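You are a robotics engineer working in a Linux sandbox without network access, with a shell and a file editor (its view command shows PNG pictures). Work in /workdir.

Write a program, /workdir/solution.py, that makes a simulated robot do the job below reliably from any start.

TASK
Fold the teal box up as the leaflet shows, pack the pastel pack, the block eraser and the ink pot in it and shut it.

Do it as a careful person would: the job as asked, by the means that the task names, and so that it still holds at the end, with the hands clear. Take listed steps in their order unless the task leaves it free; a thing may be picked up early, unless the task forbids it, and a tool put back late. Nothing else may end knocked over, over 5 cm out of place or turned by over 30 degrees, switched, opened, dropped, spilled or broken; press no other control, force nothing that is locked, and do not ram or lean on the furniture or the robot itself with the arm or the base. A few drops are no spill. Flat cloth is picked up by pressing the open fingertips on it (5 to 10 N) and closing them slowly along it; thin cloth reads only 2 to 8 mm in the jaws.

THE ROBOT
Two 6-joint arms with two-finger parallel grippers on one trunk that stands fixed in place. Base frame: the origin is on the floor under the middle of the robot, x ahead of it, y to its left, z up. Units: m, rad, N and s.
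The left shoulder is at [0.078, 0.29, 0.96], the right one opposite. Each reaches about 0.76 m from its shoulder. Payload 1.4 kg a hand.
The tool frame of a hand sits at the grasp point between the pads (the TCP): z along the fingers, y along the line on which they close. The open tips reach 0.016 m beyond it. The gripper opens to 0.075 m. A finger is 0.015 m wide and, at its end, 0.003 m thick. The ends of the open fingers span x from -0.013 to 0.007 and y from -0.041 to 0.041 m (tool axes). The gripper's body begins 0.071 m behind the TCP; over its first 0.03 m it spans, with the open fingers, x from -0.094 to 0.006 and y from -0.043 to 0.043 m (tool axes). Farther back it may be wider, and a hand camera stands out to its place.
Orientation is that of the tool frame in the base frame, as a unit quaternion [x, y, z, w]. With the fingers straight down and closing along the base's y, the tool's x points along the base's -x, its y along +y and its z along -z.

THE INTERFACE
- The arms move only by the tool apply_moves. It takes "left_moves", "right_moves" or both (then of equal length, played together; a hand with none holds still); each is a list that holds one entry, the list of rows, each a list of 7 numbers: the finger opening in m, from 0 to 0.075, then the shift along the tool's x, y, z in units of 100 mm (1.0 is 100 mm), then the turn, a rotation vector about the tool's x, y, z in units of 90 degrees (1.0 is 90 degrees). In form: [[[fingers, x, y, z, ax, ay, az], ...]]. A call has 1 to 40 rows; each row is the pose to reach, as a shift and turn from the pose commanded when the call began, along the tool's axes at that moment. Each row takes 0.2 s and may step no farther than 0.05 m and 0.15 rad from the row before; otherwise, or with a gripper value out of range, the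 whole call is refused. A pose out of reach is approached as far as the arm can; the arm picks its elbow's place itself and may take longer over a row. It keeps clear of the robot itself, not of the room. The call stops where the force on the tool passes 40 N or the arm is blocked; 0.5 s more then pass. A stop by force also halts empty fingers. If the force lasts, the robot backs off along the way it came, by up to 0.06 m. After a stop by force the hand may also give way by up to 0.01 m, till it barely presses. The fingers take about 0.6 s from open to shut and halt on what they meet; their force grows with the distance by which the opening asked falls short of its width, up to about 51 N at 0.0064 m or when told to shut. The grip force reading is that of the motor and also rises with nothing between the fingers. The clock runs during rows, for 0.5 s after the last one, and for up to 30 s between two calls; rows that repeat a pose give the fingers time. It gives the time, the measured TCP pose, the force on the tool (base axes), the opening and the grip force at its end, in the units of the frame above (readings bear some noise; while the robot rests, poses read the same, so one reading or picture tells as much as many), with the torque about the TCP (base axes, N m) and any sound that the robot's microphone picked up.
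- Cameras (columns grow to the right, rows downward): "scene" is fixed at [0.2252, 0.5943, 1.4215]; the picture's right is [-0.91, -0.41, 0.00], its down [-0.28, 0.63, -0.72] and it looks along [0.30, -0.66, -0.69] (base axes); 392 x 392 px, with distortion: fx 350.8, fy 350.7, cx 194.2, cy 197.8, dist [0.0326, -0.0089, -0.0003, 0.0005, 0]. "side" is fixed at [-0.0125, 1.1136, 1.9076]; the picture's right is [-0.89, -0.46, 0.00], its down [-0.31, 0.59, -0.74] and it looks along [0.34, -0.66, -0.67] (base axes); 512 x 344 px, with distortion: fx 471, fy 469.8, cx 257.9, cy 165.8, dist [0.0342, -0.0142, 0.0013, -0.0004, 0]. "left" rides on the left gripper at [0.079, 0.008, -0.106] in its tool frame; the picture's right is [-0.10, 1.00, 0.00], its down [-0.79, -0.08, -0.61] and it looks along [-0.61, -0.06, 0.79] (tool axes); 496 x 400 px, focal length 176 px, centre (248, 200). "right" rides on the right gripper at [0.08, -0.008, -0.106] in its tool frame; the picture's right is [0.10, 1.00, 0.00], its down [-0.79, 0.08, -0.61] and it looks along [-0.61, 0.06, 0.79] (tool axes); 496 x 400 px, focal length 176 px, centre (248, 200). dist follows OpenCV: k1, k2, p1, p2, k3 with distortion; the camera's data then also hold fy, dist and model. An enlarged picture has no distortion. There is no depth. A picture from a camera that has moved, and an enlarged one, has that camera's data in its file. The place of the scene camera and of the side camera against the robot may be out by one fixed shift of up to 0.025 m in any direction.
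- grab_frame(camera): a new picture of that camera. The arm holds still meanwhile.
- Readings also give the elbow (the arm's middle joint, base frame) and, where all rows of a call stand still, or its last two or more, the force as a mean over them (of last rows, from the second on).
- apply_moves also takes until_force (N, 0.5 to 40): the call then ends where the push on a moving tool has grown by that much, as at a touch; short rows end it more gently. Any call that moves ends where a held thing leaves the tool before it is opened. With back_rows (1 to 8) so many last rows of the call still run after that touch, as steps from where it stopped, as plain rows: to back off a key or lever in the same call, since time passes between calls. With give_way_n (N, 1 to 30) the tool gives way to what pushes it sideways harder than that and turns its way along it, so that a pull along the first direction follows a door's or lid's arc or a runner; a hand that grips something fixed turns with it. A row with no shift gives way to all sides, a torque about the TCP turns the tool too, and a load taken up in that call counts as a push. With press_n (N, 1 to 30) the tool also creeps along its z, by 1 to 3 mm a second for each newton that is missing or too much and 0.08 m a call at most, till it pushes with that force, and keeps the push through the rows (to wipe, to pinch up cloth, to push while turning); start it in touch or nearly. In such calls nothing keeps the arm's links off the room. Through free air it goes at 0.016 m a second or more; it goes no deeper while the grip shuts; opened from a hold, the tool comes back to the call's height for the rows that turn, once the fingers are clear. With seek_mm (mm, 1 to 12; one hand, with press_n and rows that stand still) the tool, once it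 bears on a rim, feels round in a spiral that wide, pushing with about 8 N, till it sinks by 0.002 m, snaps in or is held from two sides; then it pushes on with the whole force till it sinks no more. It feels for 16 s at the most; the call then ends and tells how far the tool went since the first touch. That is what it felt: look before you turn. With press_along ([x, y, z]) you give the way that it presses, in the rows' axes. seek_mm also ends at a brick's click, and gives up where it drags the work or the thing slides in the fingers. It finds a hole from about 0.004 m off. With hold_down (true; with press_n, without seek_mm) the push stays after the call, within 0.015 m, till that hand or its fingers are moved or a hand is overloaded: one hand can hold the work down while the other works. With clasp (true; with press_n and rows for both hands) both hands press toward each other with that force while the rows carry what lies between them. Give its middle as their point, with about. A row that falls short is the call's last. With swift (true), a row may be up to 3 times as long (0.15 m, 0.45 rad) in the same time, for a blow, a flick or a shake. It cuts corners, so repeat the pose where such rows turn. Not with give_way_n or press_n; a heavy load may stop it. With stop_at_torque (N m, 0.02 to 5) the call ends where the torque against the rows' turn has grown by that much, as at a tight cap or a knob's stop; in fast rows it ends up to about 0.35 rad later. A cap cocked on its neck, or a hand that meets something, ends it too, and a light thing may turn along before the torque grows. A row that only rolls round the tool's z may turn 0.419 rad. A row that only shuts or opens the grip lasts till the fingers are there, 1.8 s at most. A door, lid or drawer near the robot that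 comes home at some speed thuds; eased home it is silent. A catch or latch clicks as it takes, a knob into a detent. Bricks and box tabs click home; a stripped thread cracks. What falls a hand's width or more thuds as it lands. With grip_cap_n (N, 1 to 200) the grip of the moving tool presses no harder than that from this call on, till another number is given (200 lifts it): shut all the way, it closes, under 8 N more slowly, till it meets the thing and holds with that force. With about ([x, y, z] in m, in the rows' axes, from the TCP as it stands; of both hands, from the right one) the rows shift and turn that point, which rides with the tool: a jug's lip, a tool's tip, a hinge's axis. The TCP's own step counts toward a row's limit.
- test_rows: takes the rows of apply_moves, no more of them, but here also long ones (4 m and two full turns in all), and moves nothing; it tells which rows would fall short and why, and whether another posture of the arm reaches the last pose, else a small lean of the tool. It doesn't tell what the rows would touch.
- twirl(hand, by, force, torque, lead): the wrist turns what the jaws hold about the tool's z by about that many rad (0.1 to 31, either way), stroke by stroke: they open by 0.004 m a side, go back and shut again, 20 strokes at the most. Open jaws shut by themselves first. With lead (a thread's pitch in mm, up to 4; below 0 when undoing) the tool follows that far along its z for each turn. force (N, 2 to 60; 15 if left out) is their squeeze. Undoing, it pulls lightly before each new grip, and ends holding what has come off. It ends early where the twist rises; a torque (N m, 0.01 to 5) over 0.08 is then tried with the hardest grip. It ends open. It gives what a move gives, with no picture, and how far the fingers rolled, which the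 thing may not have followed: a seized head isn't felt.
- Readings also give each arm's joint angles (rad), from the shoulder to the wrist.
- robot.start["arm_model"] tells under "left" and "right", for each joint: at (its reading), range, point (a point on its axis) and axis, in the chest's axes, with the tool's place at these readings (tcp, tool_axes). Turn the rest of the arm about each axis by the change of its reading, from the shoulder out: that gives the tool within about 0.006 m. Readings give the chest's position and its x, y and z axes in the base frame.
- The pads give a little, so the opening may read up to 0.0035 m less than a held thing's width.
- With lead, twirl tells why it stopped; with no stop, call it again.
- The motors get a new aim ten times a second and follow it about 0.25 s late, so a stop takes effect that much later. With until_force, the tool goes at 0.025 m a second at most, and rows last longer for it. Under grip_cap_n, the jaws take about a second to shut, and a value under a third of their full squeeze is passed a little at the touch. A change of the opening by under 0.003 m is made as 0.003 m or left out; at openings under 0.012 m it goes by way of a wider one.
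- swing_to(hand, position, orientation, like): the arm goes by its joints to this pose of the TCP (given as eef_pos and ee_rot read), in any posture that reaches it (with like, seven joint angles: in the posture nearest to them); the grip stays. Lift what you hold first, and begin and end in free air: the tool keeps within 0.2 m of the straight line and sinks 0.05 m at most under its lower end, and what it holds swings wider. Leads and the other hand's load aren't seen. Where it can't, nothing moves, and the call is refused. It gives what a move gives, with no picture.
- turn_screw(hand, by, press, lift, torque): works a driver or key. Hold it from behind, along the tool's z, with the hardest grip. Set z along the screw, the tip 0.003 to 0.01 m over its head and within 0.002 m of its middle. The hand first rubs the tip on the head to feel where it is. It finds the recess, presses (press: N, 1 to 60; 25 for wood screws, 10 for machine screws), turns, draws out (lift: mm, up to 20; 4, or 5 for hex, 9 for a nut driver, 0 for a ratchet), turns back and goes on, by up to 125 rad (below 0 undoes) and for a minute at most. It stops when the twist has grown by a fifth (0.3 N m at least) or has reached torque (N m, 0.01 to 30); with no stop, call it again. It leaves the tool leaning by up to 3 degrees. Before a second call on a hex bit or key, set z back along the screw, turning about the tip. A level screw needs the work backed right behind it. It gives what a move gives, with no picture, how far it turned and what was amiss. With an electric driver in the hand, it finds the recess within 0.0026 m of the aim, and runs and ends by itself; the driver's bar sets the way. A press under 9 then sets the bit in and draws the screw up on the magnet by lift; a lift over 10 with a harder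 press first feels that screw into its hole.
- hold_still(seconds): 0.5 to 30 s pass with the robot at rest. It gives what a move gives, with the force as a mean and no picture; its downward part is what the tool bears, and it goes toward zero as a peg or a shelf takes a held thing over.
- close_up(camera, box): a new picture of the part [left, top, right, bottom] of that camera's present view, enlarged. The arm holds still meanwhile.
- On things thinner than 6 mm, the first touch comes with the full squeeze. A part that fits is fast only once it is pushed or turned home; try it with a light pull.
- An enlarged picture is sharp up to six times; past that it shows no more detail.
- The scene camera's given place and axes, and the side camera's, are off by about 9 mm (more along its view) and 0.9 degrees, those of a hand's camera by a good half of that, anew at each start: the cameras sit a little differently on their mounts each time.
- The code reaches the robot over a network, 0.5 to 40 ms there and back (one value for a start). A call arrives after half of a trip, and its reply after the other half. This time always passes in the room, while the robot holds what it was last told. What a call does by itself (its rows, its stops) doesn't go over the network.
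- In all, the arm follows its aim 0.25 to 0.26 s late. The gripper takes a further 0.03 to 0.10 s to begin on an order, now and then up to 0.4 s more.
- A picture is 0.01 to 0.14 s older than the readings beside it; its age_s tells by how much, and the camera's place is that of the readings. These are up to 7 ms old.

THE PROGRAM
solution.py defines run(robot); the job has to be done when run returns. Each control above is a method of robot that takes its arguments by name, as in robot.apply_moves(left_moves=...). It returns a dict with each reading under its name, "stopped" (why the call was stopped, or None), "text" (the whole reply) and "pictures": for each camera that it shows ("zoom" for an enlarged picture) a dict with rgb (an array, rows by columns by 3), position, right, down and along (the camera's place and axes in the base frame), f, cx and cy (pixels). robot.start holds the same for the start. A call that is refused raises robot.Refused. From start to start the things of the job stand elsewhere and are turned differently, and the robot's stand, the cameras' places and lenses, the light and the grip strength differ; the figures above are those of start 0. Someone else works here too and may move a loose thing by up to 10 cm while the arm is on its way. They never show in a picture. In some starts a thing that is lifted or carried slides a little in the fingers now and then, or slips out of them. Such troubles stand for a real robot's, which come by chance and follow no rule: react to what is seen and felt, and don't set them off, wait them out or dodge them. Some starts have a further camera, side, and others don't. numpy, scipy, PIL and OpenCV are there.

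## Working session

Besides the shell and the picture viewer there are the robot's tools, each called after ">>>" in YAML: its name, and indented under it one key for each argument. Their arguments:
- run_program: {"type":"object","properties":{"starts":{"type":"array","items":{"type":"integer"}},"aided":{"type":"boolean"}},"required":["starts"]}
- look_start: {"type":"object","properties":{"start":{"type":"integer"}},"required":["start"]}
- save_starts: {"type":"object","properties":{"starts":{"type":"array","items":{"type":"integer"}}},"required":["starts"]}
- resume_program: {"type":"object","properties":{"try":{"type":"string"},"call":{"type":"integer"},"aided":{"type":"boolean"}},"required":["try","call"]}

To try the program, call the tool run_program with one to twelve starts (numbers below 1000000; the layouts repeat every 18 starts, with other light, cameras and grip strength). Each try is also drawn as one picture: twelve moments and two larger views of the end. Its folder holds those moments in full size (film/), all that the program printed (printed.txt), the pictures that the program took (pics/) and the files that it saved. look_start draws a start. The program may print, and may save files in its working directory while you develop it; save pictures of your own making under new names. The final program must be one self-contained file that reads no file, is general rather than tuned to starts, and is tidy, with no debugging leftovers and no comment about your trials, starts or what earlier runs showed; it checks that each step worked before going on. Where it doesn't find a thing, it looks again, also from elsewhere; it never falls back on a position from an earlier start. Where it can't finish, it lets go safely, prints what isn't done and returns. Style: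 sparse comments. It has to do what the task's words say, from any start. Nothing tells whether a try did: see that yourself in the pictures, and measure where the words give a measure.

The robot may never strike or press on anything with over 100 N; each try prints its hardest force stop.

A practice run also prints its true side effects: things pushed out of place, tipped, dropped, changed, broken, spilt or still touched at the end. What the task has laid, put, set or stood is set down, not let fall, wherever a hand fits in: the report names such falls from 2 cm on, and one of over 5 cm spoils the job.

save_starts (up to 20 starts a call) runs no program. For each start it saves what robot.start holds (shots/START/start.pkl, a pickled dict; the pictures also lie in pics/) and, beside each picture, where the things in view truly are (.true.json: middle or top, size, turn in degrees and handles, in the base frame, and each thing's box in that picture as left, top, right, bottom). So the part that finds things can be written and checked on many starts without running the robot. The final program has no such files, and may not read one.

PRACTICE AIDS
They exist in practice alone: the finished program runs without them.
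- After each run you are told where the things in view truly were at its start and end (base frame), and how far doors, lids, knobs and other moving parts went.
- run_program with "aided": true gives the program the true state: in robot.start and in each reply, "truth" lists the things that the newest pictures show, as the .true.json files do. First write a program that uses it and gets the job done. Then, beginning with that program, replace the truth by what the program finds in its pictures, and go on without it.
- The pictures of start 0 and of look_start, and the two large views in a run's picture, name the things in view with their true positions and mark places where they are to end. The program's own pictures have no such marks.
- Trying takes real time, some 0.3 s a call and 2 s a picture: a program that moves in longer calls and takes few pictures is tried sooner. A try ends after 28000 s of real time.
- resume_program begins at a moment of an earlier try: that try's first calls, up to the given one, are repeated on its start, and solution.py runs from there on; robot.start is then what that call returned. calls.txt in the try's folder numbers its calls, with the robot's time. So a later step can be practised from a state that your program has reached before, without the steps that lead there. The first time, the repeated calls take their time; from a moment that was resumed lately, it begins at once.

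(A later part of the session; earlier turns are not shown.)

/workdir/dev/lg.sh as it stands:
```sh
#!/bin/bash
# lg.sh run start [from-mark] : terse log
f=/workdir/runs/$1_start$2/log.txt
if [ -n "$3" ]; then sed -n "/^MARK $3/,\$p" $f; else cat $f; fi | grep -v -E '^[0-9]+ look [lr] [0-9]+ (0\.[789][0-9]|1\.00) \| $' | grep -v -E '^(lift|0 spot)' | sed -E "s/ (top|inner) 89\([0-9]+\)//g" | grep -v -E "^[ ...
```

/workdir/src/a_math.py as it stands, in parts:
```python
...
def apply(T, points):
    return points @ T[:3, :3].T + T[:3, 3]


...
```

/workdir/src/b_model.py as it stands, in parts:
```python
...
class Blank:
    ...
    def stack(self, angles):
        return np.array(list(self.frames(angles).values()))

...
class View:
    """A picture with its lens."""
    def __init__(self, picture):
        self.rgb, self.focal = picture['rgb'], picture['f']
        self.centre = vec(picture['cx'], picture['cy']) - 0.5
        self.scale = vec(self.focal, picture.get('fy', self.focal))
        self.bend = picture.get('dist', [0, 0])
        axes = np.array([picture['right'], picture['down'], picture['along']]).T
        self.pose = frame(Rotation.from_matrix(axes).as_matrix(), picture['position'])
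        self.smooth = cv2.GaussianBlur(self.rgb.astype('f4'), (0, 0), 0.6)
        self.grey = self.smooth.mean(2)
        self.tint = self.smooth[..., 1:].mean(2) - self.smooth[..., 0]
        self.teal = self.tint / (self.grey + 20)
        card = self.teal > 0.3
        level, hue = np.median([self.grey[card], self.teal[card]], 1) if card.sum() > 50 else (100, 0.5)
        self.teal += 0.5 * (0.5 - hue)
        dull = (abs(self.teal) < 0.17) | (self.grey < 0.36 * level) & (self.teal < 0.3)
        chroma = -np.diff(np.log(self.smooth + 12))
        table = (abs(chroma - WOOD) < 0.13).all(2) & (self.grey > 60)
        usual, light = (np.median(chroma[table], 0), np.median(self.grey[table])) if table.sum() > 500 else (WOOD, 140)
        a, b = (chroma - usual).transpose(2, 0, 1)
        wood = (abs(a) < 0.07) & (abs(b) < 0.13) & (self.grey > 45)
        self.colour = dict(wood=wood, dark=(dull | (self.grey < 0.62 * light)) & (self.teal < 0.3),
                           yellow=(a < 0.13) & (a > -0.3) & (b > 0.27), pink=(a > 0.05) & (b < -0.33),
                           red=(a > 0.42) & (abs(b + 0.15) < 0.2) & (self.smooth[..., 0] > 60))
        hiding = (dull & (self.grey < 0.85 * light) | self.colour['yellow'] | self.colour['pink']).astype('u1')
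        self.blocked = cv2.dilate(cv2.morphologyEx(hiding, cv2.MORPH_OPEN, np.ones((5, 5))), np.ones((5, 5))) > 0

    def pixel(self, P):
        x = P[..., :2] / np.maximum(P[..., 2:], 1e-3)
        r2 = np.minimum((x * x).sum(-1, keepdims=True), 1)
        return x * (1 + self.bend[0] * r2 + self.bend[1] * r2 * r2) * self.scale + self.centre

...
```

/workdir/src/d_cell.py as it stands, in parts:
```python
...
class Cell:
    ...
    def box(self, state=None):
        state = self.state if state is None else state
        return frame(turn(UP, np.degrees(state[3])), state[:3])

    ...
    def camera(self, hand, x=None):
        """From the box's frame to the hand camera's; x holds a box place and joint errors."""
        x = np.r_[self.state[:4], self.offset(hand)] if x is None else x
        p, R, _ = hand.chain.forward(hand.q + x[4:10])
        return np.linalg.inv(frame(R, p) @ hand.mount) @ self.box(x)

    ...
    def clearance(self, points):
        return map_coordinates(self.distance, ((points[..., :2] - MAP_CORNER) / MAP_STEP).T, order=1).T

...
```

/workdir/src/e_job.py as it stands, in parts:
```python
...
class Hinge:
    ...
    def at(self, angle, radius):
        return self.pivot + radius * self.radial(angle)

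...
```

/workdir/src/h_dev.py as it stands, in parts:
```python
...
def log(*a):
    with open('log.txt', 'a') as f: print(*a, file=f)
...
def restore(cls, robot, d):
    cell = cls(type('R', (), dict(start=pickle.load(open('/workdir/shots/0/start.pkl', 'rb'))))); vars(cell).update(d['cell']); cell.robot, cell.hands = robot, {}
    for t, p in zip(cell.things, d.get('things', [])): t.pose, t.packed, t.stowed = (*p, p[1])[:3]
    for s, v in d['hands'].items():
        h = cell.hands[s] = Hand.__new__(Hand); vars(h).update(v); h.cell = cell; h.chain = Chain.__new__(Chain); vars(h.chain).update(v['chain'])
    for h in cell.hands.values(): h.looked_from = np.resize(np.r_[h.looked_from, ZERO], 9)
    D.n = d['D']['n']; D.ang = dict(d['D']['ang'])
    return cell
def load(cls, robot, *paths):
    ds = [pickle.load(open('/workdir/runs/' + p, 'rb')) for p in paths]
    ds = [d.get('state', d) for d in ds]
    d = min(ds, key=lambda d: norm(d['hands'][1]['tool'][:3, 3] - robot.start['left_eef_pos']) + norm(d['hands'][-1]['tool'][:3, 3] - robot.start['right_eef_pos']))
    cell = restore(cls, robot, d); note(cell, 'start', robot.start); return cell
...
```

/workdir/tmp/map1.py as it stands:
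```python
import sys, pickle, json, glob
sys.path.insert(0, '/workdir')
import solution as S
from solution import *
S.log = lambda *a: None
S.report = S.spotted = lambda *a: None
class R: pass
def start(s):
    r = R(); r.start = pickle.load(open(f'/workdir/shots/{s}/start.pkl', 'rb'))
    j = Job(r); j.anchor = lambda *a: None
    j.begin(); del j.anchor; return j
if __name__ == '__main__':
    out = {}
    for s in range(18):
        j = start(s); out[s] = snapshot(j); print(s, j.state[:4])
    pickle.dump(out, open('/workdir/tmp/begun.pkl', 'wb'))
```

View /workdir/runs/066_start45/film.png

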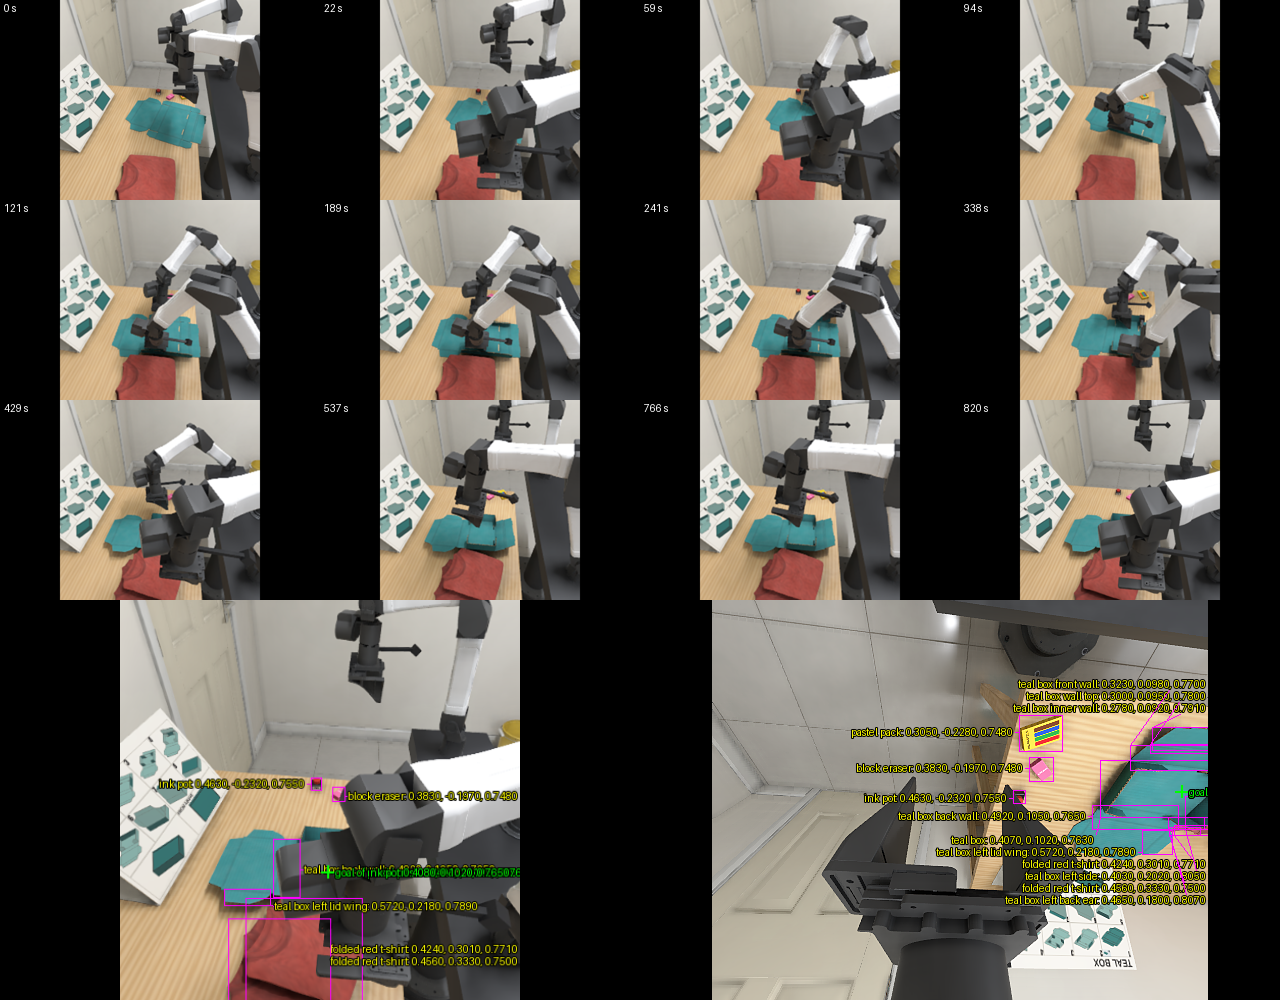

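```bash
cd /workdir/tmp && cat > rep7.py <<'EOF'
from map1 import *
xs, ys = np.arange(0.75, 0.1, -0.002), np.arange(0.55, -0.35, -0.002)
G = np.stack([*np.meshgrid(xs, ys, indexing='ij'), np.full((len(xs), len(ys)), 0.74)], -1)
tiles = []
for d in sys.argv[1:]:
    st = pickle.load(open('/workdir/runs/%s/state_00.pkl' % d, 'rb'))
    j = restore(Job, R(), st)
    sp = sorted(glob.glob('/workdir/runs/%s/spot_*.pkl' % d))[0]
    im = np.zeros((*G.shape[:2], 3), 'u1')
    L = [l for l in open('/workdir/runs/%s/log.txt' % d) if ' spot ' in l][0].split()[0]
    pics = sorted(glob.glob('/workdir/runs/%s/pics/*_left.png' % d))
    f = pics[0] if L == '0' else [p for p in pics if abs(json.load(open(p[:-4] + '.json'))['position'][1] - 0.15) < 0.03][2]
    meta = json.load(open(f[:-4] + '.json')); v = View(dict(meta, rgb=cv2.imread(f)[..., ::-1].copy()))
    s0 = restore(Job, R(), pickle.load(open(sp, 'rb'))['state']); h = s0.hands[1]
    P = apply(s0.camera(h) @ np.linalg.inv(s0.box()), G); at = v.pixel(P).astype('f4')
    im = cv2.remap(v.rgb, at[..., 0], at[..., 1], cv2.INTER_LINEAR)[..., ::-1].copy()
    c = j.clearance(G.reshape(-1, 3)).reshape(G.shape[:2])
    im[abs(c) < 0.0015] = (0, 255, 0)
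    for x in np.arange(0.2, 0.71, 0.1):
        for y in np.arange(-0.3, 0.55, 0.1): cv2.circle(im, (int((0.55 - y) / 0.002), int((0.75 - x) / 0.002)), 3 if abs(y) < 0.01 else 1, (255, 0, 0), -1)
    cv2.putText(im, d, (3, 18), 0, 0.6, (255, 255, 255), 2); tiles.append(im)
cv2.imwrite('v.png', np.vstack([np.hstack(tiles[i:i + 3]) for i in range(0, len(tiles), 3)]))
EOF
python3 rep7.py 066_start45 066_start48 066_start42 064_start27 064_start30 064_start24; grep -h "^berth" ../runs/064_start27/log.txt | head -8
```

```text
berth 360,110 0.0 gain 0.175
berth 385,110 0.0 gain 0.023
berth 312,60 0.0 gain 0.157
berth 312,90 0.0 gain 0.025
berth 320,100 0.0 gain 0.021
berth 365,100 0.0 gain 0.051
```

View /workdir/tmp/v.png

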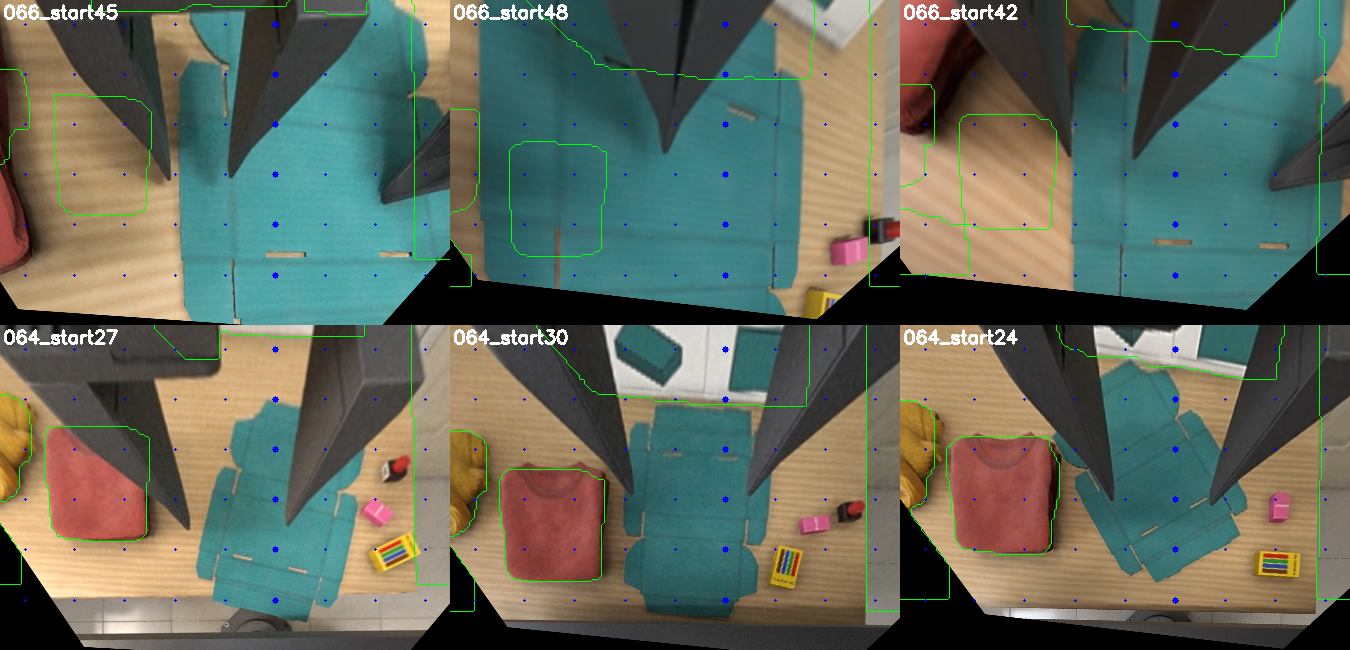

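```bash
cd /workdir && W=170 dev/lg.sh 066 39 08 | sed -n '1,/^MARK 09/p' | grep -v -E "^pry|hold"; W=190 dev/lg.sh 066 39 13 | grep -v "^  drop" | tail -32; for d in runs/066_start*; do echo "$(basename $d) $(sed -n '/^MARK 07/,/^MARK 09/p' $d/log.txt | grep -E ' over |!!|look.*\| [LR]W' | sed -E "s/^[0-9]+ over (.)@([^ ]+) e([^ ]+) f[^ ]+ g[0-9]+ \|/\1@\2/; s/box [^ ]+ [^ ]+ [^ ]+ t[0-9]+//; s/[0-9]+ !! fold in the (left|right) wing: /!!/; s/^[0-9]+ look . [0-9]+ [0-9.]+//; s/ (top|inner|[LR]BE) [0-9]+\([0-9]+\)//g" | tr '\n' ';' | cut -c1-260)"; done
```

```text
MARK 08 287 t610 {'front': 89, 'top': 86, 'inner': 93, 'RFE': 90, 'RS': 89, 'LFE': 90, 'RBE': 86, 'LS': 90, 'LBE': 87, 'LW': 93}
296 edge r@159,-123,2 e-3,5,2 f1,15,-1 g41 | 
307 look l 120 0.82 LBE 84(87) | RW 15
311 look l 118 0.68 LBE 84(87) | 
321 over r@161,-67,14 e-1,8,2 f1,3,-3 g40 | RW 171
324 look l 107 0.73 LBE 84(87) | RW 103
MARK 09 325 t695 {'front': 89, 'top': 86, 'inner': 93, 'RFE': 90, 'RS': 89, 'LFE': 90, 'RBE': 86, 'LS': 90, 'LBE': 87, 'RW': 103, 'LW': 93}
422 put r@-8,17,17 e1,1,12 f0,0,-5 g34 | 
426 look r 204 0.74 LBE 90(87) LW 95(91) | 
426 spot r pack 0.90 -7,-51,-1 err 0,-1,1
426 spot r eraser 0.81 3,45,169 err 0,4,4
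426 spot r pot 0.65 -16,-4,-176 err 0,-5,9 TILT 62
MARK 14 426 t946 {'front': 89, 'top': 86, 'inner': 93, 'RFE': 90, 'RS': 89, 'back': 41, 'LFE': 90, 'RBE': 86, 'LS': 90, 'LBE': 87, 'RW': 103, 'flap': 64, 'LW': 91}
432 look r 133 0.69 LBE 90(87) | 
436 lid l@59,1,142 e-4,1,-2 f0,-1,-1 g0 r@-71,-25,34 e0,3,1 f0,-1,1 g0 | back 91 lid 13 flap 67
437 lid l@40,-2,139 e0,1,1 f0,-2,-2 g0 r@-71,-24,34 e0,4,1 f0,-1,1 g0 | lid 23
438 lid l@15,-7,125 e-5,0,-2 f1,-3,-3 g0 r@-71,-24,34 e0,4,1 f0,-1,1 g0 | lid 38
439 69 felt 61 l@-5,-8,93 e6,0,2 f-2,1,-1 g0 r@-71,-24,34 e0,4,1 f0,-1,1 g0 | lid 60
440 69 felt 65 l@-8,-7,85 e3,1,-1 f-1,0,-1 g0 r@-71,-24,34 e0,4,1 f0,-1,1 g0 | lid 64
442 over r@-25,-50,106 e-2,0,-1 f0,0,0 g60 | 
446 caged r@-26,-51,89 e-3,-1,-3 f0,-1,1 g60 l@70,-40,28 e-1,0,0 f0,0,1 g0 | box 0.362 0.095 -1 t0 RBE 90 LBE 90
448 tucked r@-27,-53,89 e-2,-3,-3 f5,1,-1 g24 l@68,-40,28 e-3,0,0 f-4,0,0 g0 | lid 66 flap 114
449 in r@-28,-53,76 e3,-3,2 f5,1,-2 g24 l@68,-39,28 e-4,1,0 f-4,0,1 g0 | lid 72 flap 117
450 upright r@-32,-52,67 e0,-2,-3 f0,-1,-1 g24 l@71,-39,28 e-1,1,0 f0,0,0 g0 | box 0.363 0.096 0 t0 lid 78 flap 97
451 press r@-29,-49,65 e5,1,15 f2,3,-8 g27 l@72,-39,28 e1,1,0 f0,0,0 g0 | back 88 lid 81 flap 94
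453 caged r@-21,-51,94 e1,-1,-1 f-1,-1,1 g60 l@73,-39,28 e2,1,0 f0,0,0 g0 | box 0.362 0.096 -1 t0 back 86 flap 92
455 tucked r@-27,-57,85 e-2,-7,-6 f4,0,1 g25 l@68,-39,29 e-3,1,1 f-5,0,0 g0 | box 0.359 0.095 0 t0 lid 74 flap 110
456 in r@-32,-59,69 e0,-9,-5 f4,0,-1 g25 l@65,-38,29 e-6,2,1 f-4,-1,-1 g0 | box 0.358 0.095 1 t0 back 88 lid 79 flap 112
457 upright r@-34,-59,66 e-2,-9,-4 f0,1,-2 g26 l@68,-38,29 e-3,2,1 f1,-1,-1 g0 | box 0.357 0.094 2 t0 back 87 lid 82 flap 93
458 press r@-32,-54,64 e2,-4,15 f2,4,-10 g25 l@70,-38,29 e-2,2,1 f0,-1,-1 g0 | back 86 lid 84 flap 91
460 caged r@-23,-52,92 e-1,-2,-4 f-1,-1,1 g60 l@71,-39,30 e-1,1,2 f1,-1,-1 g0 | 
462 tucked r@-5,-60,100 e20,-10,8 f1,-1,1 g25 l@35,-41,33 e-36,-1,5 f-2,-1,-2 g0 | box 0.329 0.098 -4 t0
463 in r@-9,-65,81 e22,-15,7 f0,0,1 g25 l@34,-41,32 e-38,-1,4 f-2,-1,-2 g0 | 
464 upright r@-27,-56,68 e5,-6,-1 f-2,0,-1 g25 l@62,-44,33 e-10,-4,5 f2,0,-1 g0 | box 0.325 0.098 -6 t0
465 press r@-28,-55,62 e5,-5,12 f1,4,-8 g25 l@64,-44,33 e-8,-4,5 f2,0,-1 g0 | box 0.323 0.098 -6 t0
469 held r@-27,-54,59 e6,-4,10 f0,3,-9 g28 | box 0.323 0.099 -7 t0 lid 85 RW 110
473 look l 156 0.90 RBE 85(89) lid 88(85) flap 63(91) | RW 108
MARK 15 473 t1050 {'front': 89, 'top': 86, 'inner': 93, 'RFE': 90, 'RS': 89, 'back': 86, 'LFE': 90, 'RBE': 89, 'LS': 90, 'LBE': 89, 'lid': 85, 'RW': 108, 'flap': 91, 'LW': 91}
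MARK end 476 t1076 {'front': 89, 'top': 86, 'inner': 93, 'RFE': 90, 'RS': 89, 'back': 86, 'LFE': 90, 'RBE': 89, 'LS': 90, 'LBE': 89, 'lid': 85, 'RW': 108, 'flap': 91, 'LW': 91}
066_start33  | LW 44;l@165,70,15 LW 146; | LW 90;l@164,83,7 LW 142; LW 87(90) | LW 90; | RW 13;r@162,-69,12 RW 157; LW 94(90) | RW 95;
066_start37  LW 53(43) | LW 43;l@162,71,13 LW 146; | LW 90; LW 95(90) | RW 15;r@165,-71,12 RW 155; LW 95(90) | RW 95;
066_start38  | LW 43;l@162,72,13 LW 147; | LW 90; | RW 11;r@167,-69,15 RW 149; LW 93(90) | RW 91;
066_start39  | LW 37;l@162,72,14 LW 146; | LW 93; | RW 15;r@161,-67,14 RW 171; | RW 103;
066_start40  | LW 43;l@161,72,13 LW 148; | LW 92; RW 40(37) | RW 37;r@162,-70,12 RW 154; LW 95(92) | RW 95;
066_start41  | LW 42;l@162,73,13 LW 150; | LW 92; | RW 18;r@161,-70,12 RW 152; RW 91(94) | RW 94;
066_start42  | LW 40;l@161,71,12 LW 153; | LW 95; RW 20(17) | RW 17;r@165,-68,15 RW 152; LW 92(95) | RW 93;
066_start44  | LW 41;l@165,72,13 LW 149; | LW 92; RW 41(38) | RW 38;r@163,-76,12 RW 152; RW 74(78) | RW 78;r@160,-80,5 RW 159; | RW 97;
066_start45 
066_start48  | LW 44;l@163,70,9 LW 162; | LW 100; | RW 38;r@162,-69,11 RW 152; LW 102(100) RW 90(92) | RW 92;
066_start49 l@163,85,11 LW 84; | LW 46;l@162,71,10 LW 154; | LW 94; LW 97(94) | RW 37;r@158,-92,6 RW 74; LW 97(94) | RW 40;r@160,-77,10 RW 153; LW 97(94) | RW 98;
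066_start52  | LW 44;l@161,73,13 LW 149; | LW 92;r@161,-79,9 RW 154; RW 97(100) | RW 100;
```

```bash
cd /workdir && W=190 dev/lg.sh 066 39 11 | sed -n '1,/^MARK 14/p' | cut -c1-130; python3 -c "
import cv2,numpy as np,glob
a=[cv2.imread('runs/066_start39/fit_%d.jpg'%n) for n in (418,426)]
cv2.imwrite('tmp/v.png',cv2.resize(np.hstack(a),None,fx=0.7,fy=0.7,interpolation=cv2.INTER_AREA))"
```

```text
MARK 11 359 t792 {'front': 89, 'top': 86, 'inner': 93, 'RFE': 90, 'RS': 89, 'back': 41, 'LFE': 90, 'RBE': 86, 'LS': 90, 'LBE': 87,
berth 365,100 0.0 gain 0.053
363 look l 164 0.66 | 
366 carried l@51,107,25 e0,0,-2 f0,0,1 g2 | box 0.361 0.093 -2 t0
368 look l 165 0.66 | 
  drop 11
  drop 11
plan pastel pack 6 45 38/32 90/32 -1,-48
375 spot r pack 0.95 248,-160,-59 err -2,-1,-0
375 spot r eraser 0.00 
375 spot r pot 0.53 60,282,97 err -88,497,23
  drop 11
plan pastel pack 6 45 31/28 90/28 -1,-48
381 took r@246,-161,7 e-1,-1,5 f1,0,-3 g45 | 
382 over r@-3,-49,61 e-2,-1,1 f0,0,0 g45 | 
383 look r 174 0.61 | 
386 put r@-3,-48,5 e-2,0,0 f0,0,-2 g45 | 
390 look r 277 0.84 | box 0.364 0.095 -1 t0
390 spot r pack 0.91 -8,-49,-1 err 0,3,1
390 spot r eraser 0.00 
390 spot r pot 0.44 150,257,110 err 9,477,37
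MARK 12 390 t868 {'front': 89, 'top': 86, 'inner': 93, 'RFE': 90, 'RS': 89, 'back': 41, 'LFE': 90, 'RBE': 86, 'LS': 90, 'LBE': 87,
  drop 11
  drop 11
plan block eraser 6 28 1/16 75/16 31,24
393 spot r pack 0.82 -6,-30,-179 err 1,21,3
393 spot r eraser 0.92 48,-194,-90 err 3,2,1
393 spot r pot 0.77 141,-215,-151 err 0,5,-44
  drop 10
plan block eraser 6 28 -0/16 75/16 7,48
399 took r@48,-197,1 e1,-3,-1 f0,0,0 g26 | 
400 over r@9,48,60 e2,0,0 f0,0,0 g26 | 
401 look r 90 0.77 flap 67(64) | 
404 put r@6,46,4 e-1,-2,-1 f0,0,-1 g26 | 
408 look r 159 0.76 LW 94(91) RW 107(103) | 
408 spot r pack 0.93 -7,-47,-179 err 0,4,3
408 spot r eraser 0.87 2,45,163 err -1,5,-1
408 spot r pot 0.09 6,-38,-40 err -135,181,-23
MARK 13 408 t908 {'front': 89, 'top': 86, 'inner': 93, 'RFE': 90, 'RS': 89, 'back': 41, 'LFE': 90, 'RBE': 86, 'LS': 90, 'LBE': 87,
  drop 0
  drop 0
plan ink pot 6 32 29/12 45/12 31,8
411 look r 143 0.77 LBE 89(87) LW 94(91) RW 107(103) | 
411 spot r pack 0.00 
411 spot r eraser 0.82 -9,57,-111 err -12,17,85
411 spot r pot 0.76 142,-217,-109 err 1,2,-2
  drop 6
plan ink pot 6 32 71/8 75/8 -9,16
415 took r@138,-216,0 e-4,2,-2 f0,0,-1 g34 | 
416 over r@-6,20,59 e3,4,-1 f-1,-1,0 g34 | 
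417 look r 100 0.86 LBE 89(87) LW 95(91) RW 107(103) flap 67(64) | 
422 put r@-8,17,17 e1,1,12 f0,0,-5 g34 | 
426 look r 204 0.74 LBE 90(87) LW 95(91) | 
426 spot r pack 0.90 -7,-51,-1 err 0,-1,1
426 spot r eraser 0.81 3,45,169 err 0,4,4
426 spot r pot 0.65 -16,-4,-176 err 0,-5,9 TILT 62
MARK 14 426 t946 {'front': 89, 'top': 86, 'inner': 93, 'RFE': 90, 'RS': 89, 'back': 41, 'LFE': 90, 'RBE': 86, 'LS': 90, 'LBE': 87,[ WARN:0@0.009] global loadsave.cpp:275 findDecoder imread_('runs/066_start39/fit_418.jpg'): can't open/read file: check file path/integrity
Traceback (most recent call last):
  File "<string>", line 4, in <module>
    cv2.imwrite('tmp/v.png',cv2.resize(np.hstack(a),None,fx=0.7,fy=0.7,interpolation=cv2.INTER_AREA))
                                       ~~~~~~~~~^^^
ValueError: all the input arrays must have same number of dimensions, but the array at index 0 has 1 dimension(s) and the array at index 1 has 3 dimension(s)
```

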